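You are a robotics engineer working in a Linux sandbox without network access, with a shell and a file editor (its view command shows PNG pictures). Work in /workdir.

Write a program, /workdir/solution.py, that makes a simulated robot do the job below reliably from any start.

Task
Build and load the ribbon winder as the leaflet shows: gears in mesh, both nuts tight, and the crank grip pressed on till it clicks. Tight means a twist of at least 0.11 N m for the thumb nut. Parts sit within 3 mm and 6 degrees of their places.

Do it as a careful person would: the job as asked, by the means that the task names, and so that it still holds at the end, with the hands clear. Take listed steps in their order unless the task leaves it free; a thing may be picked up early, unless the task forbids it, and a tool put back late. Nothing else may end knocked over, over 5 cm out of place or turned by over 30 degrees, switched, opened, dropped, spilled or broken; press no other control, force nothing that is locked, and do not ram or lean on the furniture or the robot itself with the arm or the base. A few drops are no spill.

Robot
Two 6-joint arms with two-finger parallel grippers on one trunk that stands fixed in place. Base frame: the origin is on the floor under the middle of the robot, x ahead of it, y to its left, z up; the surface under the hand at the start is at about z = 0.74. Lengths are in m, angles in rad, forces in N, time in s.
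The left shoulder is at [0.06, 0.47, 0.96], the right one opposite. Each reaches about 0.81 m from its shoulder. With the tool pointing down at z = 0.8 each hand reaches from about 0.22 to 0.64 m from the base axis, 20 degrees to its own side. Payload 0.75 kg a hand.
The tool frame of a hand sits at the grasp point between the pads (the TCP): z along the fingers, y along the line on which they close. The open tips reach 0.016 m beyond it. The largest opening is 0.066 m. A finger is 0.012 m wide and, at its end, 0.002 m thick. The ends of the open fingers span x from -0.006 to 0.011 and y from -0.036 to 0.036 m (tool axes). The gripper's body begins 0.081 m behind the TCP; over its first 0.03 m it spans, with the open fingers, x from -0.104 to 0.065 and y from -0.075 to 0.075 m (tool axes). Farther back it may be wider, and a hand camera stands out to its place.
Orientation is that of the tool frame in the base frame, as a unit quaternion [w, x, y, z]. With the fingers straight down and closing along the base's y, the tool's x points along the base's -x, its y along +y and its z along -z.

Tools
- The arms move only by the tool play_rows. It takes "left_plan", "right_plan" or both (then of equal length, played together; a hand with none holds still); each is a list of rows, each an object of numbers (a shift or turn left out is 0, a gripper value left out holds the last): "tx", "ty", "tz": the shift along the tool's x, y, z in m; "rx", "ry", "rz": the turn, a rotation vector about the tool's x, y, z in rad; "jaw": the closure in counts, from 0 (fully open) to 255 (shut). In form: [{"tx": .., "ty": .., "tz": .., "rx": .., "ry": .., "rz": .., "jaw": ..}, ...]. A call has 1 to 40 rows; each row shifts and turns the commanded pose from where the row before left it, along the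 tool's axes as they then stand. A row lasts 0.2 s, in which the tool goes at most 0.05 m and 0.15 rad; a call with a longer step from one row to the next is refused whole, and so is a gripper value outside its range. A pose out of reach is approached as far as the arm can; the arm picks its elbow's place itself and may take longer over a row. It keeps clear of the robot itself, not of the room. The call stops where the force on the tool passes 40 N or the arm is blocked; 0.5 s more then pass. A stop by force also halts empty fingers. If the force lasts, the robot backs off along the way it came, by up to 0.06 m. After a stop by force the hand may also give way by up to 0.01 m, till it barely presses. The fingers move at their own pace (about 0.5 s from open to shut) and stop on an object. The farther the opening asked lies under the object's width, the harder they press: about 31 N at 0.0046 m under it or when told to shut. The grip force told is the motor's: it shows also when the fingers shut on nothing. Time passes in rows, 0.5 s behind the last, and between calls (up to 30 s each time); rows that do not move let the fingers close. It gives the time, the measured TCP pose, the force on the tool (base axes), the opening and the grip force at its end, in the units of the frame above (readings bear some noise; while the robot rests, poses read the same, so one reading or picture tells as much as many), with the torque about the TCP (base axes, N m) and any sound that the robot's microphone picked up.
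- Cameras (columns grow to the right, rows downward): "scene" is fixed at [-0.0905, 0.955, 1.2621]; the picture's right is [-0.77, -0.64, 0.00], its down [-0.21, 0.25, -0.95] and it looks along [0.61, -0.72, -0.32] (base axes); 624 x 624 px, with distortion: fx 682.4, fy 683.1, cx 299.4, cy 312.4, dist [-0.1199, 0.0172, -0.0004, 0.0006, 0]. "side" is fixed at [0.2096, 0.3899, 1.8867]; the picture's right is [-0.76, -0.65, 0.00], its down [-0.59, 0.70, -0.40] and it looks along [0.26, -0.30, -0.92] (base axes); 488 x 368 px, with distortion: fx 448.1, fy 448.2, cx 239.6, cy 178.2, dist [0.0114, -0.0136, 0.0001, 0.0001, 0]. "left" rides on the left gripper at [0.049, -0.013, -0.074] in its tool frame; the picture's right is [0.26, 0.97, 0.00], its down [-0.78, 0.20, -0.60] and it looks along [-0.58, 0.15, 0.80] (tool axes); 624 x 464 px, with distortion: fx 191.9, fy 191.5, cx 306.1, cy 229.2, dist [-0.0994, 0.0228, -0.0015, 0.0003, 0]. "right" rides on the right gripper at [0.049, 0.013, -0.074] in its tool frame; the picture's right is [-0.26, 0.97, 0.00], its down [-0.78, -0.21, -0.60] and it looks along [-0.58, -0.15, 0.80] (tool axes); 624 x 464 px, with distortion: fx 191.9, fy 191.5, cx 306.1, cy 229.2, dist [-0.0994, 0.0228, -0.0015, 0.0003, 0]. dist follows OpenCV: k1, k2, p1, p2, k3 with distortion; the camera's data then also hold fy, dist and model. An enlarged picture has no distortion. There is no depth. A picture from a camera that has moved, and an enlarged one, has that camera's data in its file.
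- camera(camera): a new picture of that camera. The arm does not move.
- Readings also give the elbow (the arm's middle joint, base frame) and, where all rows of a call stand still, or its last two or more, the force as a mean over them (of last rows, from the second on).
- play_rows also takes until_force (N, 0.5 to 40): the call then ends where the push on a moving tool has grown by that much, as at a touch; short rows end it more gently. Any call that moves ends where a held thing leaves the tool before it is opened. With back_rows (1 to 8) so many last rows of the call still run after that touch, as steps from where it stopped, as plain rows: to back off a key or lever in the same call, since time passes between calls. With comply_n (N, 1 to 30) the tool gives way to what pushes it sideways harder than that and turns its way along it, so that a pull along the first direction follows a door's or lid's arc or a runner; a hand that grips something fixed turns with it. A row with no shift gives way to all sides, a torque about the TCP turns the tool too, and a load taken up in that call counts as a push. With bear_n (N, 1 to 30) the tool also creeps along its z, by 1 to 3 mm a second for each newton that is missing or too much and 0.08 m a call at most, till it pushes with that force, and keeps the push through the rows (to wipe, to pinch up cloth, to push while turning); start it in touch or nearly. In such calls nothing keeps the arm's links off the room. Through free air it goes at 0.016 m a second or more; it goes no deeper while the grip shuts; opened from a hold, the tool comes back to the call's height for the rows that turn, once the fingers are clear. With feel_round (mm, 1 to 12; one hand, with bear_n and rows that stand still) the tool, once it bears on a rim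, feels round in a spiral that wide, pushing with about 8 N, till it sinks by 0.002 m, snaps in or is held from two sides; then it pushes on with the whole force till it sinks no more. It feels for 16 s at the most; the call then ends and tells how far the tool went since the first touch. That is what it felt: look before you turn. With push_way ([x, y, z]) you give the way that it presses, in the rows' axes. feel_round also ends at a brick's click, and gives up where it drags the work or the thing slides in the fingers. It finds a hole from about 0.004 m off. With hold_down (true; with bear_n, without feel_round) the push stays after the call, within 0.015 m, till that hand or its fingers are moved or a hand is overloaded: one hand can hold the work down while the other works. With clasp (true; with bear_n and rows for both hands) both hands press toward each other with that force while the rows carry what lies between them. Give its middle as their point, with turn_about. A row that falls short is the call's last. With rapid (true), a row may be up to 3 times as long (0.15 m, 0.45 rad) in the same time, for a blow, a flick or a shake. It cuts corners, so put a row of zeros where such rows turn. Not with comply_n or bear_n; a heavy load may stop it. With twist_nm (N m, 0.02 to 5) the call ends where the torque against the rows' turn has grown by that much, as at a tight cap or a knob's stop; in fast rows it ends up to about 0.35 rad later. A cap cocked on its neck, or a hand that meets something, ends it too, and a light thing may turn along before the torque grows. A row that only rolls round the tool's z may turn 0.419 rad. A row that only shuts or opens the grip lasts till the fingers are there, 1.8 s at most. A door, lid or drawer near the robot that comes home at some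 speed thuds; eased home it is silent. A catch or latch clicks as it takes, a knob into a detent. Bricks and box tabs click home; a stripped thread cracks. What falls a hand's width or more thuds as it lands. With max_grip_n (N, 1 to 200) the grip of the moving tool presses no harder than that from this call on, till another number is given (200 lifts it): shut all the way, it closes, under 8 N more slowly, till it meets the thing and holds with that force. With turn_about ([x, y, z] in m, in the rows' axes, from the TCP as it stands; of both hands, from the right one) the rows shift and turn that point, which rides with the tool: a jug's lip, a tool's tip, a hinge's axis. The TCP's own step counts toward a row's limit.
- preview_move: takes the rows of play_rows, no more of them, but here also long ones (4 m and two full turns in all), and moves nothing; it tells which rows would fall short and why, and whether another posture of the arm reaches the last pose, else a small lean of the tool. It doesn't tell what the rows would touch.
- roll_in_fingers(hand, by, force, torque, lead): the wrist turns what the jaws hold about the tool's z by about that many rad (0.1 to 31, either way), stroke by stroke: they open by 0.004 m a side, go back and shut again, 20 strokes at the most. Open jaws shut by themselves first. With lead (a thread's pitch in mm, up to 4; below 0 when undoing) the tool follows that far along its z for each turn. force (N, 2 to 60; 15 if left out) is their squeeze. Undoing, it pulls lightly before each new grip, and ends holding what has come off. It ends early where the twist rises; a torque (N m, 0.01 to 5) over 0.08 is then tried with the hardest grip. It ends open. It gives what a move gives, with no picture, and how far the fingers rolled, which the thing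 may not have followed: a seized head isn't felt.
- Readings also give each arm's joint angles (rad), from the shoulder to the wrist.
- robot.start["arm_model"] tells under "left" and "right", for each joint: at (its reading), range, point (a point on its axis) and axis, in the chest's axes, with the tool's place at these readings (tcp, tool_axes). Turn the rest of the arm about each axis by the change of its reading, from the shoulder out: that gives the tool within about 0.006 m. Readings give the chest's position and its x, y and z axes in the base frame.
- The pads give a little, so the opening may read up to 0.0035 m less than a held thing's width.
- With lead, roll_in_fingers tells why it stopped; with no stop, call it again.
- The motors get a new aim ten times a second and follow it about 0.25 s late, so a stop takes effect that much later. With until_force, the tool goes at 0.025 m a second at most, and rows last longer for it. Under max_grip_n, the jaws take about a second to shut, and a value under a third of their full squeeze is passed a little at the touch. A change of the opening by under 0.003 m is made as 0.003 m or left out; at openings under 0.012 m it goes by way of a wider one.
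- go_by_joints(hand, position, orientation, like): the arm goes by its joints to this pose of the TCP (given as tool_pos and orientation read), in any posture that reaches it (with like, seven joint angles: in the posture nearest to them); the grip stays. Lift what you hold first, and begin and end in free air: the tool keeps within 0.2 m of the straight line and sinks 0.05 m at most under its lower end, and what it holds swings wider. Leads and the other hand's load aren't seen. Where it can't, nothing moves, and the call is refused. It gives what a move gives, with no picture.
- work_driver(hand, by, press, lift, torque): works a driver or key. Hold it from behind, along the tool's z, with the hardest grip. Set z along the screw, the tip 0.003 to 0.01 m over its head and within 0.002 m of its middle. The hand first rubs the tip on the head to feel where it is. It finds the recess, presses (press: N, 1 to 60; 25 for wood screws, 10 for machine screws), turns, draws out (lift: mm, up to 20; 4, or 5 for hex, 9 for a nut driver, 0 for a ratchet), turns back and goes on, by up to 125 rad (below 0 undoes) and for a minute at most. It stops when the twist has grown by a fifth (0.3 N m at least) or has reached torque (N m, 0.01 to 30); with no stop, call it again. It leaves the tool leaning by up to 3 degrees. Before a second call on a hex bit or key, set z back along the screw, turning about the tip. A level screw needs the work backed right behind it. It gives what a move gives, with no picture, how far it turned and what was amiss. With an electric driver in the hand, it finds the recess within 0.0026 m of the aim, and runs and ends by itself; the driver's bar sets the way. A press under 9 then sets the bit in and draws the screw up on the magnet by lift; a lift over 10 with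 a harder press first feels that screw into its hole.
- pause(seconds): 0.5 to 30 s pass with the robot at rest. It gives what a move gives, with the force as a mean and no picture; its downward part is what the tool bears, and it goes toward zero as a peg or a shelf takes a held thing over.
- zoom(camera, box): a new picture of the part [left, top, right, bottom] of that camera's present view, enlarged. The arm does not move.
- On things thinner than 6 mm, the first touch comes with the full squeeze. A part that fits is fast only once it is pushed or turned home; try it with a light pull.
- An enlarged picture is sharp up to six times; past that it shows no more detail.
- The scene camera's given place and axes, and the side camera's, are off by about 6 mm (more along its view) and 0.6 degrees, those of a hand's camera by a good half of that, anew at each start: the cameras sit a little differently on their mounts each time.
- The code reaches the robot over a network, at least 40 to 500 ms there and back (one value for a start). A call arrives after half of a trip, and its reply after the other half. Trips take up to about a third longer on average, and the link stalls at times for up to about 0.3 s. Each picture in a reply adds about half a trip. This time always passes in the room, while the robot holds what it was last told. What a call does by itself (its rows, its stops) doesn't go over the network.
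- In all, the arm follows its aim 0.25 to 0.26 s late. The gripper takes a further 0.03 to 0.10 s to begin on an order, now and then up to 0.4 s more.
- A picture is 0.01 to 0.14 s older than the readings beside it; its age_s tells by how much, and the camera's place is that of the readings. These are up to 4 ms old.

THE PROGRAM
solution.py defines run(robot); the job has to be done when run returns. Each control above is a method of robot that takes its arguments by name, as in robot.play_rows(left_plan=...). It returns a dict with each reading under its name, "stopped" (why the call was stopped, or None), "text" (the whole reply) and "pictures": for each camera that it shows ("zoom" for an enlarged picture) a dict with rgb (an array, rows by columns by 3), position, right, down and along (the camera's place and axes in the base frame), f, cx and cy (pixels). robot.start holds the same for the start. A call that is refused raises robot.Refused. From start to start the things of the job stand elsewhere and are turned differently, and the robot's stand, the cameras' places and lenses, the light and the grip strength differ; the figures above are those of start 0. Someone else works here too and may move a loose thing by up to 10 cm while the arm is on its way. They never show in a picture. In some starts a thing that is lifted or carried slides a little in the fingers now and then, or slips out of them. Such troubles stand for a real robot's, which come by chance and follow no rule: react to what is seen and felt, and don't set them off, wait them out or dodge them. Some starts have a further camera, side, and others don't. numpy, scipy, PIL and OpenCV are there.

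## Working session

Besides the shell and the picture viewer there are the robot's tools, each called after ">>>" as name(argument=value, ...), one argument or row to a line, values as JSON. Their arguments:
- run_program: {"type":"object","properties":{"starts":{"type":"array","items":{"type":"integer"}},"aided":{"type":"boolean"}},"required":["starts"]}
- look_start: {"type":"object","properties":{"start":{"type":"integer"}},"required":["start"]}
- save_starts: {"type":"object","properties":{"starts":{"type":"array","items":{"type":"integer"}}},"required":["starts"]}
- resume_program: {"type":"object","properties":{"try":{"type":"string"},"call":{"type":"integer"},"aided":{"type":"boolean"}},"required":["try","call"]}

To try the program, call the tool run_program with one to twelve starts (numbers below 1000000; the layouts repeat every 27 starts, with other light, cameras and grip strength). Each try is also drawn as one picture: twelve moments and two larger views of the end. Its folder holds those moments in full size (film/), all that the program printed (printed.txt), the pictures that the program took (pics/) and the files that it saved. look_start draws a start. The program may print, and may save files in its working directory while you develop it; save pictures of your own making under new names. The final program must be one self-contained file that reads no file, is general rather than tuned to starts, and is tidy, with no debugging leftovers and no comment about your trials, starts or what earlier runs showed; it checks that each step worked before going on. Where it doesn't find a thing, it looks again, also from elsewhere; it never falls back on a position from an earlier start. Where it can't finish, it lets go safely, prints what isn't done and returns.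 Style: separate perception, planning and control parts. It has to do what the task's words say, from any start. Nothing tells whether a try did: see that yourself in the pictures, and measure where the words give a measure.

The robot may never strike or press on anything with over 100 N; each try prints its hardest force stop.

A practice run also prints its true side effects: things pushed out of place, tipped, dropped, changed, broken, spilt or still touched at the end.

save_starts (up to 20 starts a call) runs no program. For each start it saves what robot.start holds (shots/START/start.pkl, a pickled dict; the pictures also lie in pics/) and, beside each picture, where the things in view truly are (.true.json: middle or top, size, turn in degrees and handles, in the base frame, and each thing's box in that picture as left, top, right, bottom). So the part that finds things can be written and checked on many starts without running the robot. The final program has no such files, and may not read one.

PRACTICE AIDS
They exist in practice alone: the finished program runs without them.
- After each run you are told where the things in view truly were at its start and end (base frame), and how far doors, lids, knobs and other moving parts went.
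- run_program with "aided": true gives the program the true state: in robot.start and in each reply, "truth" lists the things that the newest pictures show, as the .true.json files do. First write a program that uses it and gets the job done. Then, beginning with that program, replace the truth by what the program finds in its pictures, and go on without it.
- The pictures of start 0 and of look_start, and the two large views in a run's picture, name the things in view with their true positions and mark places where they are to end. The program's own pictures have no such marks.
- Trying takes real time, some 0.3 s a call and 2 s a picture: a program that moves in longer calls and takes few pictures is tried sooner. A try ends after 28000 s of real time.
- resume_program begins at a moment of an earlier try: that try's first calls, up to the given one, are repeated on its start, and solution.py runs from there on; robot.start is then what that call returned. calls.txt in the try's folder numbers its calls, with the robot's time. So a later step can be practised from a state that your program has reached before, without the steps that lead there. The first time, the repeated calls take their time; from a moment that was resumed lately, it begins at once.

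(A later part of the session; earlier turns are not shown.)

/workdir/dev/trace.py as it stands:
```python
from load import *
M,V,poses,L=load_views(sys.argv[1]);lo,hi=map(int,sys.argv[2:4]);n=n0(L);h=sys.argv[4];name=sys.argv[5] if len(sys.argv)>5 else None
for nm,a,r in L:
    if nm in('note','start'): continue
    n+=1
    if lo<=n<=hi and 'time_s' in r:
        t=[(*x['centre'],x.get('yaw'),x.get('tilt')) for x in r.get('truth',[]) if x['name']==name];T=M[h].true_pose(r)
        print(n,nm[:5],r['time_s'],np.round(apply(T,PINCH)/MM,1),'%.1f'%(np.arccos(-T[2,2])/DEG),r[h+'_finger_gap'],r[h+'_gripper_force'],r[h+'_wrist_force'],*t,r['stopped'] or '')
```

```bash
cd /workdir && awk '$1>=395 && $1<=504' runs/038_start6/notes.txt | cut -c1-170; python dev/trace.py runs/038_start6 408 426 right 'thumb nut' | cut -c1-200
```

```text
396 take crank nut (-0.0 -0.0 -0.0|-0.2 -1.2 -2.0) 0.0245 0.0405 <533.5 -282.4 774.8 y-156 l179.9>
398 gap 0.0232
401 held crank nut 0.73 <273.1 16.2 840.3 y41 l3.5>
402 base 0.64 <311.2 -33.9 742.1 y125 l0.7> (0.3 0.5 0.1|-1.0 1.1 0.3)
405 held crank nut 0.71 <271.7 25.2 794.2 y-168 l4.7>
405 base 0.65 <312.1 -33.1 740.6 y125 l0.5> (0.3 -0.1 -0.1|1.0 0.8 -1.5)
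410 offer [0.4 -0.6 3.0]
412 press 3 (-0.3 0.1 0.2|-0.6 -0.4 -0.7) [-0.1 1.1 9.3] 
412 entry -5.665 [-0.1 1.1 9.3]
414 pull (-0.7 0.1 0.3|-1.6 -1.5 0.5) [0.9 2.8 -7.4]
420 stroke 2.595 -0.03131 [1.1 2.2 -0.2] [9.8 2.5 8.5]
424 trouble the fingers lost the crank nut
428 base 0.68 <318.9 -41.7 741.0 y124 l0.4>
435 stroke 2.59 0.02025 [-2.6 1.4 -0.1] [0.7 0.2 7.9]
440 stroke 2.591 -0.009107 [-4.3 -4.0 -2.2] [0.5 1.7 5.9]
445 stroke 2.586 -0.01031 [-4.9 -3.9 -1.3] [3.0 1.1 6.5]
449 trouble the fingers lost the crank nut
453 base 0.66 <315.9 -46.9 741.8 y127 l0.2>
460 stroke 2.588 0.04085 [-3.9 -5.1 1.4] [-1.2 2.6 6.6]
465 stroke 2.592 0.03129 [-4.3 -4.7 -1.5] [1.3 2.4 6.4]
470 stroke -0.9342 -0.0003577 [0.3 0.5 -0.2] [-12.3 -6.5 7.7]
474 trouble the fingers lost the crank nut
478 base 0.66 <311.3 -47.7 741.6 y129 l0.4>
485 stroke 1.374 -0.112 [-0.2 2.9 0.1] [0.0 3.9 7.6]
501 wrench 0.2385 11
504 base 0.63 <307.0 -48.2 741.5 y131 l0.5> (-0.1 0.1 1.7|-4.2 -0.5 -0.1)
504 check crank nut 0.66 <260.2 6.3 778.2 y131 l2.1> <-0.5 -0.1 -0.9 y-0 l1.7>
504 done crank nut 1130 (0.316, -0.052, 0.823, -177.0, 0) (0.265, 0.007, 0.784, -99.0, 0)
504 state crank_nut
408 play_ 917.0 [273.7  25.1 793.5] 0.6 0.0232 33.0 [3.5, 7.2, -0.4] (0.32, -0.039, 0.823, 177.0, 0) (0.276, 0.024, 0.794, -106.0, 1) 
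409 play_ 918.8 [272.7  24.9 794. ] 0.6 0.0232 33.1 [3.8, 6.7, -0.7] (0.32, -0.039, 0.823, 177.0, 0) (0.275, 0.024, 0.795, -105.0, 1) 
410 play_ 920.6 [273.   28.1 796.5] 0.4 0.0232 33.0 [1.9, 5.7, 0.0] (0.32, -0.039, 0.823, 177.0, 0) (0.276, 0.027, 0.797, -105.0, 0) 
411 play_ 922.7 [272.2  27.2 789.6] 0.6 0.0232 33.5 [-0.8, -2.1, -2.0] (0.32, -0.039, 0.823, 177.0, 0) (0.275, 0.026, 0.79, -105.0, 1) 
412 play_ 929.0 [271.9  27.  787.8] 0.7 0.0235 33.0 [-0.1, 1.1, 9.3] (0.32, -0.039, 0.823, 177.0, 0) (0.275, 0.026, 0.789, -104.0, 0) 
413 play_ 932.5 [269.6  27.9 786.9] 0.7 0.0235 33.0 [-1.8, -5.8, 5.9] (0.32, -0.039, 0.823, 177.0, 0) (0.275, 0.026, 0.788, -40.0, 0) 
414 play_ 934.8 [268.   26.2 787.3] 1.2 0.0235 32.8 [0.9, 2.8, -7.4] (0.319, -0.04, 0.823, 178.0, 0) (0.273, 0.024, 0.789, -39.0, 0) 
415 play_ 936.5 [268.   26.3 787. ] 1.1 0.0235 33.0 [-0.2, 1.6, 4.0] (0.319, -0.04, 0.823, 178.0, 0) (0.273, 0.024, 0.788, -39.0, 0) 
416 play_ 937.9 [269.7  28.3 786.9] 0.5 0.0345 0.0 [0.6, 2.6, -0.2] (0.319, -0.04, 0.823, 178.0, 0) (0.273, 0.024, 0.788, -39.0, 0) 
417 play_ 941.4 [273.2  26.8 787.4] 0.5 0.0345 0.1 [-0.8, 0.2, 0.0] (0.319, -0.04, 0.823, 178.0, 0) (0.273, 0.024, 0.788, -39.0, 0) 
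418 play_ 943.2 [275.9  29.  786.5] 0.4 0.0345 0.1 [2.1, 5.1, -0.3] (0.319, -0.04, 0.823, 178.0, 0) (0.273, 0.024, 0.788, -39.0, 0) 
419 play_ 944.6 [275.3  28.8 786.4] 0.3 0.0226 32.9 [-3.1, -5.7, -1.2] (0.319, -0.04, 0.823, 178.0, 0) (0.272, 0.024, 0.788, -39.0, 0) 
420 play_ 949.8 [262.8  36.4 786.9] 0.9 0.0 23.1 [1.1, 2.2, -0.2] (0.32, -0.046, 0.823, 180.0, 0) (0.272, 0.017, 0.788, 40.0, 0) stopped in row 13 (right hand): the held thing left the tool; the comma
421 play_ 951.1 [262.6  36.5 786.9] 0.9 0.0339 0.0 [-0.3, 0.9, -0.3] (0.32, -0.046, 0.823, 180.0, 0) (0.272, 0.017, 0.788, 37.0, 0) 
422 play_ 953.5 [241.4  35.6 786.9] 2.0 0.0325 0.0 [-11.8, -4.4, -0.4] (0.322, -0.045, 0.823, 179.0, 0) (0.275, 0.018, 0.787, -61.0, 0) 
423 play_ 957.4 [247.1  33.4 788.6] 1.6 0.0325 0.1 [-9.5, 3.0, 1.9] (0.326, -0.046, 0.823, 177.0, 0) (0.281, 0.019, 0.787, -55.0, 0) 
424 play_ 958.7 [263.7  27.4 788.5] 0.7 0.0 23.4 [-3.7, -1.4, -0.4] (0.326, -0.046, 0.823, 177.0, 0) (0.282, 0.019, 0.787, -56.0, 0) 
425 play_ 960.0 [257.2  29.8 788.6] 1.1 0.0148 0.1 [-8.8, -2.0, -0.1] (0.327, -0.046, 0.823, 176.0, 0) (0.283, 0.019, 0.787, -56.0, 0) 
426 play_ 963.7 [274.   21.9 857.1] 0.2 0.0159 0.1 [1.7, 3.4, -1.3] (0.327, -0.046, 0.823, 176.0, 0) (0.283, 0.019, 0.787, -55.0, 0) 
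```

```bash
cd /workdir && cat src/40_fit.py
```

```text
# ======================================================================================
# Perception: poses of things
# ======================================================================================

def spread_of(turn=0.0, lean=0.0, side=0.0, height=0.0):
    """How far a pose may be off, in degrees and millimetres, as a twist in base axes."""
    return np.maximum([lean * DEG, lean * DEG, turn * DEG, side * MM, side * MM, height * MM], 1e-7)


def pixels_per_metre(view, pose):
    return view.focal[0] / norm(pose[:3, 3] - view.eye)


def refine(views, shape, guess, spread, reaches, others=(), regions=None):
    """Fits a pose to the edges in the views, looking so many millimetres round the model each time."""
    pose = guess
    for reach in reaches:
        matrix = np.diag(spread ** -2.0)
        vector = matrix @ twist_between(pose, guess)
        for view, region in zip(views, regions or itertools.repeat(None)):
            pixels = max(1.5, reach * MM * pixels_per_metre(view, pose))
            matches = match_edges(view, shape, pose, pixels, others, region)
            own_matrix, own_vector = matches.normal_equations(max(0.6, pixels / 3))
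            matrix, vector = matrix + own_matrix / 3, vector + own_vector / 3
        pose = twisted(pose, np.linalg.solve(matrix, vector))
    return pose


def edge_count(views, shape, pose, others=()):
    """How many of the model's edge points lie on edges, and how many should."""
    found = shown = 0
    for view in views:
        pixels = max(0.6, 0.25 * MM * pixels_per_metre(view, pose))
        matches = match_edges(view, shape, pose, 3 * pixels, others)
        found, shown = found + matches.support(pixels), shown + len(matches.misses)
    return found, shown


def slide(views, shape, pose, radius, others=(), step=MM):
    """The pose moved over the table to where the most edges agree with it, and that agreement."""
    offsets = ground_grid(0, step, ((-radius, radius + step / 2),) * 2).reshape(-1, 3)
    merit = np.zeros(len(offsets))
    for view in views:
        points, _, normals = shown_edges(view, shape, pose, others)
        if len(points):
            pixels = view.project(points + offsets[:, None])
            across = sum(view.sample(pixels, gradient) * normal[:, None]
                         for gradient, normal in zip(view.gradients, normals.T))
            merit += (np.minimum(norm(across) / 3, 1) - 0.35).sum(1)
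    return shift(*offsets[merit.argmax()]) @ pose, merit.max()


def colour_spots(views, scene, part, count):
    """The likeliest places of a part's colour that no known thing accounts for, each with its strength.

    Beyond the boards only places amid bare wood count, so that the leaflet's drawings do not.
    """
    step, (radius, height) = 0.003, np.array(part.blob) * MM
    grid = ground_grid(0, step, SEARCH_AREA)
    grid[..., 2] = scene.ground().under(grid) + height
    total, wood, weights = np.zeros((3,) + grid.shape[:2], np.float32)
    for view in views:
        pixels, distance = view.project(grid), norm(grid - view.eye)
        weight = view.clear(pixels, distance) * view.sample(pixels, view.uncovered(scene.bodies([part])))
        weight = weight * (view.eye[2] - grid[..., 2]).clip(0) ** 2 / distance ** 4
        total += weight * view.sample(pixels, view.paint(part.colour))
        wood += weight * view.sample(pixels, view.paint("wood"))
        weights += weight
    seen = np.float32(weights > 0.5)
    mean = seen * total / (weights + 1e-9)
    inner, outer, wide = (disc(size, step).astype(np.float32) for size in (radius, 0.006, radius + 0.035))
    around = cv2.filter2D(mean, -1, outer) / (cv2.filter2D(seen, -1, outer) + 1e-3)
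    around[cv2.filter2D(seen, -1, outer) < 3] = np.nan
    ring = [np.roll(around, cell, (0, 1)) for cell in np.rint(circle(12)[:, :2] * (radius + 0.012) / step).astype(int)]
    level = np.sort(np.nan_to_num(ring, nan=-9), 0)[-4]
    cover = cv2.filter2D(seen, -1, inner)
    strength = (cv2.filter2D(mean, -1, inner) - level * cover) / inner.sum() * (level > -9) * (cover > 0.5 * inner.sum())
    amid_wood = cv2.filter2D(wood / (weights + 1e-9), -1, wide) > 0.5 * wide.sum()
    strength *= scene.holds(grid) | scene.holds(grid, 0.25) & amid_wood
    spots = []
    for _ in range(count):
        best = np.unravel_index(strength.argmax(), strength.shape)
        spots.append((grid[best], strength[best]))
        strength[norm(grid[..., :2] - grid[best][:2]) < 1.5 * radius + 0.005] = 0
    return spots


def nearest_views(views, point, count):
    shown = [view for view in views if view.sees(point[None])[0]]
    return sorted(shown, key=lambda view: norm(point - view.eye) / view.focal[0])[:count]


def attitudes(leans, spacing):
    """Turns of a part that lean its axis by each of the angles to all sides; all in degrees."""
    return [rz(yaw) @ ry(lean * DEG) for lean in leans
            for yaw in np.linspace(0, 2 * np.pi, max(1, round(360 * np.sin(lean * DEG) / spacing)), endpoint=False)]


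def turned_to_pin(views, gear, others=()):
    """The large gear's pose, turned about its axis till the pin's edges agree with those on the gear's smooth face."""
    merits = []
    turns = [gear @ frame(rz(angle)) for angle in np.arange(0, 360, 2) * DEG]
    for pose in turns:
        merits.append(0)
        for view in views:
            points, pixels, normals = shown_edges(view, PIN, pose @ shift(PIN_X * MM, 0, 0), [(HUB, gear), *others])
            local, eye = apply(inv(gear), points), apply(inv(gear), view.eye)
            behind = norm((local + (local - eye) * (local[:, 2:] - 8 * MM) / (eye[2] - local[:, 2:]))[:, :2])
            on_face = behind < 25.5 * MM
            if on_face.any():
                across = sum(view.sample(pixels[on_face], gradient) * normal[:, None]
                             for gradient, normal in zip(view.gradients, normals[on_face].T))
                merits[-1] += (np.minimum(norm(across) / 1.5, 1) - 0.45).sum()
    return turns[np.argmax(merits)]


class Patch:
    """The largest patch of a part's colour that a view shows within a radius of a point."""

    def __init__(self, view, colour, others, point, radius):
        self.view, self.rays = view, np.zeros((0, 3))
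        self.tolerance = max(0.25 * MM, 0.6 / pixels_per_metre(view, shift(*point)))
        pixels = np.dstack(np.meshgrid(*(np.arange(0.0, size) for size in view.size)))
        free = np.float32(view.uncovered(others) * view.clear(pixels, 1))
        labels = np.float32(cv2.connectedComponents(np.uint8(view.paint(colour) * free > 0.5))[1])
        ball = point + radius * np.vstack([BALL * share for share in np.linspace(0, 1, 9)])
        near = np.int32(view.sample(view.project(ball), labels, cv2.INTER_NEAREST))
        if near.any():
            patch = np.uint8(labels == np.bincount(near[near > 0]).argmax())
            border = max(cv2.findContours(patch, cv2.RETR_EXTERNAL, cv2.CHAIN_APPROX_NONE)[0], key=len)[:, 0]
            self.room = cv2.fillPoly(1 - free, [border], 1)
            outward = unit((np.roll(border, -2, 0) - np.roll(border, 2, 0)) @ [[0, 1], [-1, 0]])
            edge = (border + outward * view.focal[0] / 430)[view.sample(border + 3 * outward, free) > 0.9]
            if len(edge) > 10:
                self.rays = view.rays(edge[::len(edge) // 70 + 1]) @ view.pose[:3, :3].T

    def misses(self, shape, pose):
        """How far the patch's outline lies from the shape's, in tolerances."""
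        return shape.passing(apply(inv(pose), self.view.eye), self.rays @ pose[:3, :3]) / self.tolerance

    def agreement(self, shape, pose):
        """From 0 to 1, how well the shape fills the patch and stays inside it."""
        inside = self.view.sample(self.view.project(apply(pose, shape.skin)), self.room).mean()
        return np.exp(-0.5 * self.misses(shape, pose) ** 2).mean() * inside


def fit_silhouette(view, scene, part, centre, radius):
    """The resting pose in which a turned part's silhouette is its patch of colour, and how well they agree."""
    ground, shape, centred = scene.relief([part]), part.shape, shift(*-part.middle)
    patch = Patch(view, part.colour, [body for body in scene.bodies([part]) if body[0] is not BASE], centre, radius)
    if not len(patch.rays):
        return shift(*centre), 0
    skin = shape.skin[::5]
    halves = skin[:, 2] < part.middle[2], skin[:, 2] >= part.middle[2]

    def errors(twist, start, weights):
        pose = twisted(start, twist) @ centred
        points = apply(pose, skin)
        first, second = ((points[half, 2] - ground.under(points[half])).min() / MM for half in halves)
        unpropped = (first - second) * (abs(pose[2, 2]) < 0.85)
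        return np.r_[patch.misses(shape, pose), np.repeat([min(first, second), unpropped], weights)]

    sight = patch.rays.mean(0)
    middles = [view.eye + sight * (scene.table + height * MM - view.eye[2]) / sight[2] for height in (7, 14, 21, 28)]
    starts = [frame(turn, middle) for turn in attitudes((0, 65, 89, 115), 30) for middle in middles]
    starts = sorted(starts, key=lambda start: np.minimum(abs(errors(np.zeros(6), start, 1)), 12).sum())[:3]
    poses = []
    for start in starts + [start @ frame(ry(np.pi)) for start in starts]:
        twist = np.zeros(6)
        for loss, scale, weights in (("soft_l1", 3, 2), ("cauchy", 1.5, (4, 20))):
            twist = optimize.least_squares(errors, twist, args=(start, weights), loss=loss, f_scale=scale,
                                           x_scale=spread_of(1, 1, 0.4, 0.4), max_nfev=12).x
        poses.append(twisted(start, twist) @ centred)
    return max(((pose, patch.agreement(shape, pose)) for pose in poses), key=lambda fit: fit[1])


def fit_edges(views, scene, part, centre, radius, turns, loose=False):
    """The best resting pose of the part near the centre, and the share of its edges that are seen.

    A loose fit lets the part lean freely, also on other things.
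    """
    ground = scene.relief([part]) if loose else scene.ground()
    others = [body for body in scene.bodies([part]) if norm(body[1][:3, 3] - centre) < 0.2]
    guesses = [ground.resting(part.shape, frame(turn, centre - turn @ part.middle)) for turn in turns]
    if loose:
        sight = (centre - views[0].eye) / (centre - views[0].eye)[2] - UP
        guesses = [shift(*sight * (apply(guess, part.middle) - centre)[2]) @ guess for guess in guesses]
    slid = sorted((slide(views, part.shape, guess, radius, others, max(MM, radius / 6)) for guess in guesses),
                  key=lambda result: -result[1])
    fits = []
    for pose, _ in slid[:12]:
        if loose:
            for spread, reach in ((spread_of(15, 15, 8, 8), 4), (spread_of(5, 5, 4, 4), 2)):
                pose = refine(views, part.shape, pose, spread, np.geomspace(reach, 0.45, 7), others)
        else:
            pose = refine(views, part.shape, ground.resting(part.shape, pose), spread_of(10, 0.3, 4, 1),
                          np.geomspace(2.5, 0.45, 6), others)
        found, shown = edge_count(views, part.shape, pose, others)
        fits.append((found - 0.35 * shown, found / (shown + 10), pose))
    _, share, pose = max(fits, key=lambda fit: fit[0])
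    return turned_to_pin(views, pose, others) if part.shape is LARGE_GEAR else pose, share


def fit_part(views, scene, part, centre, radius, enough):
    """The part's pose near the centre and how well it fits; leaning poses are tried if flat ones are not good enough."""
    if part.shape is GRIP:
        return fit_silhouette(views[0], scene, part, centre, radius + 0.005)
    flipped = [] if part.shape in (CORE, ROLL) else [180]
    pose, share = fit_edges(views, scene, part, centre, radius, attitudes([0] + flipped * (part.shape is NUT), 1))
    if share < enough:
        leans = [0, 25, 50, 70, 90] + [110, 130, 155, 180] * len(flipped)
        fits = []
        for _ in range(2):
            fits.append(fit_edges(views, scene, part, centre, 1.3 * radius, attitudes(leans, 28), loose=True))
            centre = apply(fits[-1][0], part.middle)
        other, better = max(fits, key=lambda fit: fit[1])
        if better > share + 0.06:
            return other, better
    return pose, share


def find_part(views, scene, part):
    """Searches the views for a part; gives its rough pose, or None."""
    best = (0.55, None)
    for enough in (0, 0.55):
        for spot, strength in colour_spots(views, scene, part, 4 if enough == 0 else 2):
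            near = nearest_views(views, spot, 3)
            if near and strength > 0.04:
                pose, share = fit_part(near, scene, part, spot, 0.008, enough)
                best = max(best, (min(strength, 0.35) + share, pose), key=lambda found: found[0])
                if share > 0.55:
                    return best[1]
        if best[1] is not None:
            break
    return best[1]


def read_scene(views, boards, plate):
    """The scene with the base turned the right way and with each part that the views show."""
    turned = (plate @ frame(rz(yaw)) for yaw in (0, np.pi))
    scene = Scene(boards, max(turned, key=lambda pose: edge_count(views, BASE, pose)[0]))
    for part in sorted(scene.parts, key=lambda part: -part.blob[0]):
        part.pose = find_part(views, scene, part)
    return scene


def examine(views, scene, part):
    """The part's exact pose from close pictures of its supposed place; None if it isn't there."""
    if part.mounted:
        pose, share = fit_on_post(views[0], scene, part)
        return pose if share > 0.35 else None
    pose, share = fit_part(views, scene, part, part.centre, 0.009, 0.6)
    note("examine", part.name, round(share, 2), pose)
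    return pose if share > 0.42 else None


def fit_held(view, part, held):
    """The pose of a held part in the tool's frame, and the share of its edges that are seen."""
    shape = squashed_core(view.gap, held[1]) if part.shape is CORE else part.shape

    def fitted(guess, reach):
        spread = spread_of(1, 1.5 * reach, reach, 0.7 * reach)
        pose = refine([view], shape, view.tool @ guess, spread, np.geomspace(reach, 0.4, 7))
        found, shown = edge_count([view], shape, pose)
        return inv(view.tool) @ pose, found / (shown + 10)

    first = fitted(held, 1.5)
    if first[1] > 0.55:
        return first
    down, pivot = -UP @ view.tool[:3, :3], shift(*PINCH)
    slid = [shift(*(down * drop * MM)) @ pivot @ frame(ry(turn * DEG)) @ inv(pivot) @ held
            for drop in (-3, 0, 3, 6, 10, 14) for turn in (0, -12, 12, -25, 25)]
    best = max((fitted(guess, 3) for guess in slid), key=lambda fit: fit[1])
    return best if best[1] > first[1] + 0.05 else first


def fit_on_post(view, scene, part):
    """The pose of a part that is somewhere on its post, and the share of its edges that are seen."""
    seat, others = scene.seat(part), [body for body in scene.bodies([part]) if body[0] is not BASE]
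    guesses = [slide([view], part.shape, raised(seat, height), 0.4 * MM, others, 0.4 * MM)
               for height in np.arange(-2 * MM, part.rise + 2 * MM, MM)]
    pose = refine([view], part.shape, max(guesses, key=lambda guess: guess[1])[0], spread_of(0, 1, 0.1, 2),
                  np.geomspace(1.2, 0.4, 5), others)
    found, shown = edge_count([view], part.shape, pose, others)
    return turned_to_pin([view], pose) if part.shape is LARGE_GEAR else pose, found / (shown + 10)


def fit_pin(views, scene, gear):
    """The pose of the mounted large gear, turned exactly as its pin shows."""
    others = [body for body in scene.bodies([gear]) if body[0] is not BASE]
    return turned_to_pin(views, gear.pose, others)


def fit_base(views, scene, guess):
    """The base's pose near a guess, and the share of its edges that are seen."""
    shape, others = BASE, []
    for part in scene.parts:
        if part.mounted and part.shape in (LARGE_GEAR, SMALL_GEAR, SPINDLE, FLANGE):
            shape = shape.joined(part.shape, inv(scene.base) @ part.pose)
        elif part.pose is not None and norm(part.centre - guess[:3, 3]) < 0.3:
            others.append((part.shape, guess @ inv(scene.base) @ part.pose if part.mounted else part.pose))
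    fits = []
    for start in (guess, slide(views, shape, guess, 0.008, others)[0]):
        pose = refine(views, shape, start, spread_of(1.5, 0.3, 2.5, 1.5), np.geomspace(2.5, 0.4, 8), others)
        found, shown = edge_count(views, shape, pose, others)
        fits.append((pose, found / (shown + 10)))
    return max(fits, key=lambda fit: fit[1])


def find_base(views, scene):
    """Like fit_base, for a base that may have been moved or turned a good way."""
    regions = [surface_regions(view) for view in views]
    level = frame(rz(yaw_of(scene.base)), (*scene.base[:2, 3], scene.table))
    guesses = [level @ frame(rz(turn * DEG)) for turn in (0, -20, 20)]
    anywhere = guess_slab(views, regions, PLATE, PLATE_SIZE, np.arange(0, 180, 6) * DEG)
    anywhere[2, 3] = scene.table
    fits = []
    for guess in guesses + [anywhere, anywhere @ frame(rz(np.pi))]:
        guess = refine(views, PLATE, guess, spread_of(20, 0, 30, 0), np.geomspace(25, 1.5, 9),
                       regions=[region[PLATE] for region in regions])
        fits.append(fit_base(views, scene, guess))
    return max(fits, key=lambda fit: fit[1])
```

```bash
cd /workdir && cat src/30_view.py
```

```text
# ======================================================================================
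# Perception: pictures and edges
# ======================================================================================

class View:
    """A picture from a hand's camera, with the readings of the moment."""

    def __init__(self, picture, model, reply):
        self.model, self.reply = model, reply
        self.gap = reply[model.side + "_finger_gap"]
        self.image = cv2.GaussianBlur(picture["rgb"].astype(np.float32), (0, 0), 0.6)
        self.size = np.array(self.image.shape[1::-1])
        self.focal = np.array([picture["f"], picture.get("fy", picture["f"])])
        self.centre = np.array([picture["cx"], picture["cy"]]) - 0.5
        self.distortion = np.array(picture.get("dist", np.zeros(5)), float)
        self.finger_depth = None
        self.update()

    def update(self):
        """Takes over the arm's present calibration."""
        self.tool = self.model.true_pose(self.reply)
        self.pose = self.tool @ self.model.mount
        self.eye = self.pose[:3, 3]

    def project(self, points):
        local = (points - self.eye) @ self.pose[:3, :3]
        flat = local[..., :2] / np.maximum(local[..., 2:], np.maximum(1e-4, norm(local)[..., None] / 3))
        x, y = flat[..., 0], flat[..., 1]
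        k1, k2, p1, p2, k3 = self.distortion
        r2 = x * x + y * y
        gain = 1 + r2 * (k1 + r2 * (k2 + r2 * k3))
        return np.stack([x * gain + 2 * p1 * x * y + p2 * (r2 + 2 * x * x),
                         y * gain + 2 * p2 * x * y + p1 * (r2 + 2 * y * y)], -1) * self.focal + self.centre

    def rays(self, pixels):
        """Unit rays through the pixels, in the camera's axes."""
        flat = ((pixels - self.centre) / self.focal).reshape(-1, 1, 2)
        flat = cv2.undistortPointsIter(flat, np.eye(3), self.distortion, None, None, (3, 12, 1e-5))[:, 0]
        return unit(np.c_[flat, np.ones(len(flat))]).reshape(*pixels.shape[:-1], 3)

    def sample(self, pixels, image=None, mode=cv2.INTER_LINEAR):
        image = self.image if image is None else image
        grid = pixels.reshape(len(pixels), -1, 2).astype(np.float32)
        values = cv2.remap(image, grid, None, mode, borderMode=cv2.BORDER_REPLICATE)
        return values.reshape(pixels.shape[:-1] + image.shape[2:])

    def clear(self, pixels, distance):
        """Which pixels lie in the picture with no finger nearer than the distance."""
        if self.finger_depth is None:
            mount = self.model.mount
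            grid = np.dstack(np.meshgrid(*(np.arange(0.0, size + 2, 3) for size in self.size)))
            rays = self.rays(grid) @ mount[:3, :3].T
            depth = np.min([hull.entry(mount[:3, 3], rays, 0.5 * MM) for hull in finger_hulls(self.gap)], 0)
            depth[rays[..., 2] < -0.05] = 0
            self.finger_depth = cv2.erode(np.minimum(depth, 9).astype(np.float32), np.ones((3, 3)))
        inside = np.all((pixels > 2) & (pixels < self.size - 3), -1)
        return inside & (self.sample(pixels / 3, self.finger_depth, cv2.INTER_NEAREST) > distance)

    def sees(self, points):
        return self.clear(self.project(points), norm(points - self.eye))

    def tints(self):
        """Per pixel: the logarithms of green over red and of blue over red, and the brightness."""
        logs = np.log(self.image + 4)
        return np.dstack([logs[..., 1:] - logs[..., :1] - self.model.tint, self.image.max(2)]).astype(np.float32)

    def paint(self, colour):
        """A picture of how much each pixel has of a colour."""
        green, blue, bright = self.tints().transpose(2, 0, 1)
        return {"red": lambda: ramp(green, -0.5, -0.8),
                "yellow": lambda: ramp(green - blue, 0.45, 0.9) * ramp(green, -0.6, -0.45),
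                "blue": lambda: ramp(blue - green, 0.2, 0.4) * ramp(blue, 0.4, 0.7),
                "wood": lambda: ramp(blue, -0.15, -0.25),
                "white": lambda: 2 * np.log(self.image[..., 2] + 20),
                "black": lambda: -np.log(bright + 10)}[colour]()

    def uncovered(self, bodies):
        """A picture that is zero where the bodies show, and one elsewhere."""
        mask = np.ones(self.image.shape[:2], np.float32)
        for shape, pose in bodies:
            for radius, bottom, top, x, y in shape.solids:
                rims = np.vstack([circle(16) * (radius + 1.5 * MM) + [x, y, z] for z in (bottom, top + MM)])
                if (apply(inv(self.pose) @ pose, rims)[:, 2] > 0).all():
                    cv2.fillConvexPoly(mask, cv2.convexHull(np.int32(self.project(apply(pose, rims)))), 0)
        return mask

    def gradients(self):
        soft = cv2.GaussianBlur(np.sqrt(self.image), (0, 0), np.clip(self.focal[0] / 400, 0.6, 2.5))
        return [cv2.Sobel(soft, cv2.CV_32F, *order, scale=np.clip(self.focal[0] / 400, 1, 2.5))
                for order in ((1, 0), (0, 1))]


@dataclass
class Matches:
    """Edge points of a model against the edges found beside them in one picture."""
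    rows: np.ndarray       # pixels that each point moves across its edge, per twist of the model
    misses: np.ndarray     # pixels from each point to the edge found
    weights: np.ndarray    # zero where no edge was found
    pixels: np.ndarray

    def normal_equations(self, tolerance):
        weights = self.weights / (1 + (self.misses / tolerance) ** 2) / tolerance ** 2
        return self.rows.T @ (self.rows * weights[:, None]), self.rows.T @ (weights * self.misses)

    def support(self, tolerance):
        """How many of the points lie on an edge."""
        return np.sum(self.weights * np.exp(-0.5 * (self.misses / tolerance) ** 2))


def shown_edges(view, shape, pose, others=(), behind_fingers=True):
    """The model's edge points that the view shows: places, pixels and edge normals in the picture."""
    points, tangents = shape.edges(apply(inv(pose), view.eye))
    points, tangents = apply(pose, points), tangents @ pose[:3, :3].T
    pixels = view.project(points)
    along = view.project(points + 0.1 * MM * tangents) - pixels
    keep = np.ones(len(points), bool)
    if behind_fingers and len(points):
        keep = view.clear(pixels, norm(points - view.eye) + 3 * MM)
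    for other, place in others:
        keep &= ~other.hides(apply(inv(place), points), apply(inv(place), view.eye), 0.7 * MM)
    return points[keep], pixels[keep], unit(along[keep] @ [[0, 1], [-1, 0]])


def match_edges(view, shape, pose, reach, others=(), region=None, behind_fingers=True):
    """Looks across each shown edge point, so many pixels either way, for the best edge.

    With a region (a picture of values from 0 to 1) only its border counts.
    """
    points, pixels, normals = shown_edges(view, shape, pose, others, behind_fingers)
    if not len(points):
        return Matches(np.zeros((0, 6)), np.zeros(0), np.zeros(0), pixels)
    step = 0.5 if reach < 8 else 1.0
    offsets = np.arange(-reach - 2, reach + 2.01, step)
    line = pixels[:, None] + normals[:, None] * offsets[:, None]
    colours = view.sample(line)
    strength = norm(ndimage.gaussian_filter1d(colours, 0.6 / step, 1, order=1, mode="nearest")) / step
    contrast = strength / (2 * np.sqrt(colours.mean(2) + 8))
    merit = np.sqrt(contrast) * np.exp(-0.5 * (offsets / (0.7 * reach)) ** 2)
    merit[:, 1:-1] *= (strength[:, 1:-1] >= strength[:, :-2]) & (strength[:, 1:-1] >= strength[:, 2:])
    merit[:, abs(offsets) > reach] = 0
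    if behind_fingers:
        merit *= view.clear(line, norm(points - view.eye)[:, None] + 3 * MM)
    if region is not None:
        drop = view.sample(line - 2 * normals[:, None], region) - view.sample(line + 2 * normals[:, None], region)
        merit *= drop ** 2 * (drop > 0.3)
    index, best = np.arange(len(points)), np.clip(merit.argmax(1), 1, len(offsets) - 2)
    before, peak, after = (strength[index, best + side] for side in (-1, 0, 1))
    misses = offsets[best] + step * np.clip((after - before) / (2 * (2 * peak - before - after) + 1e-6), -1, 1)
    weights = (merit[index, best] > 0) * np.clip((contrast[index, best] - 0.1) / 0.4, 0, 1)
    moved = view.project(points[:, None] + 0.1 * MM * np.eye(3)) - pixels[:, None]
    slopes = np.einsum("nij,nj->ni", moved, normals) / (0.1 * MM)
    return Matches(np.c_[np.cross(points - pose[:3, 3], slopes), slopes], misses, weights, pixels)
```

```bash
cd /workdir && awk '$1>=251 && $1<=384' runs/038_start6/notes.txt | cut -c1-170; echo; awk '$1>=357 && $1<=430' runs/038_start7/notes.txt | cut -c1-170
```

```text
251 examine spindle nut 0.22 <694.6 -320.8 733.8 y0 l51.3>
268 examine spindle nut 0.68 <754.3 -398.7 740.0 y0 l1.9>
277 take spindle nut (-0.1 -0.1 0.2|-0.1 0.2 -0.6) 0.0245 0.0405 <750.0 -398.7 760.1 y-180 l141.9>
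279 gap 0.0235
282 held spindle nut 0.8 <481.9 -244.2 777.1 y132 l0.7>
294 examine spindle nut 0.69 <483.2 -244.4 754.3 y-0 l0.1>
301 take spindle nut (0.1 -0.2 -0.2|0.5 0.1 -0.0) 0.0245 0.0405 <483.2 -244.4 774.3 y-156 l179.9>
303 gap 0.0235
306 held spindle nut 0.73 <315.3 -43.6 839.2 y30 l3.3>
307 base 0.67 <310.8 -35.0 740.9 y126 l0.3> (-0.0 -0.1 -0.1|0.0 0.2 -0.5)
310 held spindle nut 0.72 <317.7 -37.1 833.8 y-176 l5.5>
310 base 0.56 <312.9 -33.7 741.7 y126 l0.8> (-0.3 -0.6 -0.2|2.1 1.2 0.9)
313 offer [-0.3 -0.2 1.8]
315 press 3 (0.2 -0.3 0.0|1.0 1.7 2.2) [1.4 2.6 8.5] 
315 entry -2.278 [1.4 2.6 8.5]
316 press 3 (0.4 -0.3 0.0|1.1 1.8 2.1) [1.4 2.8 11.5] 
316 entry -2.382 [1.4 2.8 11.5]
318 pull (-0.8 0.4 0.1|-1.0 -2.8 0.7) [0.5 -0.2 -11.7]
324 stroke 2.585 0.09014 [-1.7 -2.3 -1.3] [1.7 1.4 8.8]
329 stroke 2.307 -0.02199 [1.1 1.8 1.7] [13.0 5.0 9.0]
345 wrench 0.09163 11
350 stroke 2.579 -0.0008602 [-3.4 -9.3 0.0] [-4.3 1.3 7.6]
355 stroke 2.581 0.01972 [-0.2 -0.5 -1.3] [-0.3 -0.8 5.3]
360 stroke 2.585 -0.01969 [-2.8 -5.4 -0.5] [-2.8 1.1 4.0]
365 stroke 2.589 0.009849 [0.5 -0.6 -1.3] [-0.1 0.0 4.5]
370 stroke 2.587 -0.01987 [0.3 0.2 -0.7] [0.2 -0.0 3.1]
375 stroke -1.292 -0.2198 [0.3 0.7 -0.4] [-1.0 0.5 3.6]
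381 wrench 0.2702 1
384 base 0.59 <312.1 -35.0 741.8 y125 l0.7> (-0.1 0.7 -0.6|-0.7 -1.3 0.1)
384 check spindle nut 0.65 <315.4 -39.1 816.1 y125 l1.7> <0.2 0.3 -2.2 y0 l1.1>
384 done spindle nut 866 (0.32, -0.039, 0.823, 177.0, 0) (0.536, -0.283, 0.76, 63.0, 0)
384 state spindle_nut

357 base 0.64 <376.5 -24.5 744.0 y-129 l0.3> (-0.2 -0.4 0.1|1.1 -2.0 -0.2)
357 check spindle nut 0.7 <380.8 -19.9 818.6 y-129 l1.2> <0.0 0.1 -1.9 y0 l0.8>
357 done spindle nut 640.3 (0.69, -0.189, 0.752, 59.0, 56) (0.383, -0.015, 0.823, -110.0, 0)
357 state spindle_nut
360 examine crank nut 0.66 <674.4 -210.0 775.3 y-0 l132.4>
369 take crank nut (-0.1 -0.1 0.1|0.3 1.1 0.8) 0.0245 0.0405 <657.9 -209.7 779.8 y-2 l137.6>
371 gap 0
371 trouble the crank nut was missed
375 base 0.69 <376.8 -25.0 743.5 y-129 l0.5>
378 examine crank nut 0.72 <682.2 -194.1 748.3 y-1 l56.7>
381 examine crank nut 0.66 <683.7 -194.7 746.4 y0 l53.7>
387 take crank nut (-0.2 0.1 -0.2|-1.1 -1.4 -1.1) 0.0245 0.0405 <688.4 -195.5 764.7 y176 l143.7>
389 gap 0.0232
392 held crank nut 0.72 <471.5 -234.2 792.5 y-62 l32.6>
405 examine crank nut 0.64 <462.9 -225.2 754.2 y0 l0.0>
411 take crank nut (-0.2 0.2 0.4|-1.9 -1.3 -1.3) 0.0245 0.0405 <462.9 -225.2 774.2 y-144 l180.0>
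414 gap 0.0235
417 held crank nut 0.65 <329.8 -86.5 847.3 y15 l0.6>
418 base 0.68 <376.1 -25.7 744.7 y-129 l0.7> (-0.0 0.2 0.3|-0.7 -0.7 1.2)
421 held crank nut 0.67 <329.3 -87.3 795.6 y167 l1.5>
421 base 0.62 <377.0 -24.3 743.0 y-129 l0.2> (0.0 -0.6 0.1|0.9 1.4 -1.7)
426 offer [0.5 0.4 2.9]
428 press 3 (0.1 0.0 0.1|-0.3 -0.2 -0.5) [1.8 3.7 11.8] 
428 entry -5.487 [1.8 3.7 11.8]
430 pull (-0.4 0.1 -0.0|-0.4 -2.0 0.3) [4.9 7.2 -2.1]
```

```bash
cd /workdir && awk '$1>=125 && $1<=152' runs/038_start2/notes.txt | cut -c1-170; python dev/trace.py runs/038_start2 136 151 right 'small gear' | cut -c1-200;  awk '$1>=120 && $1<=141' runs/038_start7/notes.txt | cut -c1-170; python dev/trace.py runs/038_start7 124 140 right 'small gear' | cut -c1-200
```

```text
126 gap 0.0145
129 held small gear 0.62 <393.8 -41.8 844.4 y-20 l0.6>
130 base 0.72 <363.4 -37.7 740.8 y-8 l0.0> (0.4 -0.1 0.1|-0.3 0.1 1.1)
132 held small gear 0.59 <387.5 -42.0 783.0 y-20 l0.4>
132 base 0.81 <363.6 -37.5 739.7 y-8 l0.1> (-0.1 0.1 0.0|0.2 0.2 -1.2)
137 offer [-0.2 -1.0 2.7]
139 entry -2.012 [-4.1 -3.9 3.5]
140 felt -10.1 [-3.6 -2.4 3.8]
141 slide [0.1 0.5 6.6] [-9.0 -12.4 7.5]
143 slide [-0.1 0.3 3.5] [-4.0 -6.4 9.3]
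144 slide [-0.2 0.1 3.7] [-10.5 -13.9 4.3]
146 slide [0.2 0.5 3.2] [-5.9 -10.3 8.7]
148 slide [0.3 0.4 2.8] [-7.4 -8.8 10.6]
151 base 0.78 <363.8 -37.4 739.8 y-8 l0.1> (0.1 -0.0 0.2|0.2 0.1 0.2)
151 check small gear 0.45 <387.6 -41.0 758.2 y-8 l0.4> <-0.3 -0.3 5.5 y0 l0.4>
151 trouble the small gear does not sit in its place
136 play_ 250.1 [384.7 -41.3 780.6] 10.1 0.0145 32.2 [-2.8, -4.6, -1.5] (0.388, -0.036, 0.781, 143.0, 0) 
137 play_ 251.4 [385.1 -41.9 781.4] 10.1 0.0145 32.1 [-2.5, -5.3, -1.5] (0.388, -0.037, 0.781, 144.0, 1) 
138 play_ 253.2 [386.  -40.2 777.8] 10.3 0.0145 31.6 [2.8, 3.9, 6.5] (0.389, -0.035, 0.778, 144.0, 1) 
139 play_ 255.2 [385.7 -40.1 776.7] 10.4 0.0145 32.1 [-4.1, -3.9, 3.5] (0.389, -0.035, 0.777, 143.0, 1) 
140 play_ 262.9 [385.3 -40.9 768.6] 10.8 0.0145 32.7 [-3.6, -2.4, 3.8] (0.389, -0.036, 0.769, 143.0, 1) stopped in row 2 (right hand): it sank and bears again, or is held from two sides; the commanded
141 play_ 264.9 [385.6 -40.5 768.3] 10.1 0.0145 31.6 [-9.0, -12.4, 7.5] (0.389, -0.035, 0.768, 143.0, 1) 
142 play_ 268.1 [385.3 -40.5 765.4] 10.2 0.0145 32.3 [-5.1, -5.6, 14.5] (0.388, -0.036, 0.767, 140.0, 6) 
143 play_ 269.4 [385.3 -40.7 765.2] 10.3 0.0145 32.1 [-4.0, -6.4, 9.3] (0.388, -0.036, 0.766, 140.0, 6) 
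144 play_ 271.2 [385.2 -40.8 765.4] 10.2 0.0145 31.9 [-10.5, -13.9, 4.3] (0.388, -0.036, 0.767, 141.0, 6) 
145 play_ 274.3 [385.7 -40.4 764.8] 10.5 0.0145 31.8 [-4.3, -4.5, 19.0] (0.388, -0.036, 0.766, 140.0, 7) 
146 play_ 275.7 [385.6 -40.5 764.9] 10.4 0.0145 31.9 [-5.9, -10.3, 8.7] (0.388, -0.036, 0.766, 140.0, 7) 
147 play_ 278.8 [385.6 -40.5 764.4] 10.3 0.0145 31.9 [-2.2, -2.3, 18.7] (0.388, -0.036, 0.766, 139.0, 7) 
148 play_ 280.2 [385.7 -40.6 764.5] 10.4 0.0145 32.0 [-7.4, -8.8, 10.6] (0.388, -0.036, 0.766, 140.0, 7) 
149 play_ 281.1 [386.1 -37.7 765.1] 10.8 0.0327 0.0 [-2.7, -5.7, 3.3] (0.388, -0.036, 0.766, 140.0, 6) 
150 play_ 283.3 [386.8 -36.  796.4] 11.0 0.0324 0.0 [4.4, 7.1, 0.4] (0.388, -0.036, 0.767, 140.0, 6) 
120 gap 0.0145
123 held small gear 0.65 <361.9 -44.1 842.1 y27 l1.0>
124 base 0.73 <374.3 -23.8 743.7 y-129 l0.8> (0.0 0.1 -0.1|-0.3 -0.6 1.2)
126 held small gear 0.64 <359.6 -43.3 781.5 y27 l1.0>
126 base 0.69 <374.3 -23.4 743.1 y-129 l0.7> (-0.0 -0.1 0.3|-0.0 0.4 -0.5)
129 offer [0.4 -0.4 2.6]
131 entry -1.671 [-3.3 -5.2 1.4]
132 felt -11.83 [-2.1 -2.9 -0.7]
133 slide [-1.3 -0.6 4.4] [-3.3 -3.9 3.0]
135 slide [-1.8 -0.8 4.0] [1.0 1.2 5.5]
137 slide [-2.2 -0.9 3.6] [-1.4 -2.2 3.6]
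140 base 0.77 <374.2 -23.3 743.0 y-129 l0.4> (-0.1 -0.3 0.0|-0.1 0.1 -0.2)
140 check small gear 0.51 <359.1 -42.0 760.0 y-129 l1.7> <-0.3 -0.2 4.0 y-0 l1.4>
140 trouble the small gear does not sit in its place
125 play_ 228.8 [359.8 -43.5 794.2] 0.4 0.0145 33.0 [-1.8, -2.6, -0.9] (0.362, -0.039, 0.787, 100.0, 0) 
127 play_ 231.0 [361.5 -42.8 790.1] 1.1 0.0145 32.9 [-2.4, -2.8, -0.3] (0.364, -0.038, 0.783, 100.0, 1) 
128 play_ 232.4 [360.8 -41.8 789.4] 0.9 0.0145 32.9 [2.8, 4.1, -1.0] (0.363, -0.037, 0.783, 100.0, 1) 
129 play_ 233.8 [358.9 -42.9 788.6] 0.5 0.0145 32.7 [-0.6, -0.1, -0.5] (0.361, -0.038, 0.782, 100.0, 0) 
130 play_ 235.6 [359.3 -42.7 784.9] 1.0 0.0145 32.8 [-2.9, -4.9, -0.2] (0.362, -0.038, 0.778, 100.0, 1) 
131 play_ 237.3 [360.4 -41.2 784.3] 0.9 0.0145 32.3 [-3.3, -5.2, 1.4] (0.362, -0.037, 0.777, 99.0, 3) 
132 play_ 244.5 [359.5 -41.8 774.1] 0.9 0.0145 33.3 [-2.1, -2.9, -0.7] (0.362, -0.038, 0.767, 99.0, 5) stopped in row 2 (right hand): it sank and bears again, or is held from two sides; the commanded 
133 play_ 246.2 [359.6 -41.5 773.4] 1.1 0.0145 33.2 [-3.3, -3.9, 3.0] (0.362, -0.038, 0.767, 99.0, 6) 
134 play_ 249.4 [359.7 -41.  772.8] 1.4 0.0145 33.0 [-7.5, -9.5, 6.9] (0.362, -0.038, 0.766, 97.0, 7) 
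135 play_ 250.8 [359.6 -41.  772.9] 1.4 0.0145 32.7 [1.0, 1.2, 5.5] (0.362, -0.038, 0.766, 98.0, 7) 
136 play_ 254.0 [359.9 -40.7 772.3] 1.5 0.0145 32.7 [-7.8, -8.4, 9.1] (0.362, -0.038, 0.766, 97.0, 7) 
137 play_ 255.4 [359.8 -40.6 772.6] 1.4 0.0145 33.0 [-1.4, -2.2, 3.6] (0.362, -0.038, 0.766, 98.0, 7) 
138 play_ 256.3 [360.6 -39.5 772.6] 1.7 0.0325 0.0 [-0.1, 1.9, 1.4] (0.362, -0.038, 0.767, 98.0, 6) 
139 play_ 258.5 [360.1 -40.1 803.6] 2.1 0.0325 0.1 [-1.0, -2.8, -2.3] (0.362, -0.038, 0.767, 98.0, 6) 
```

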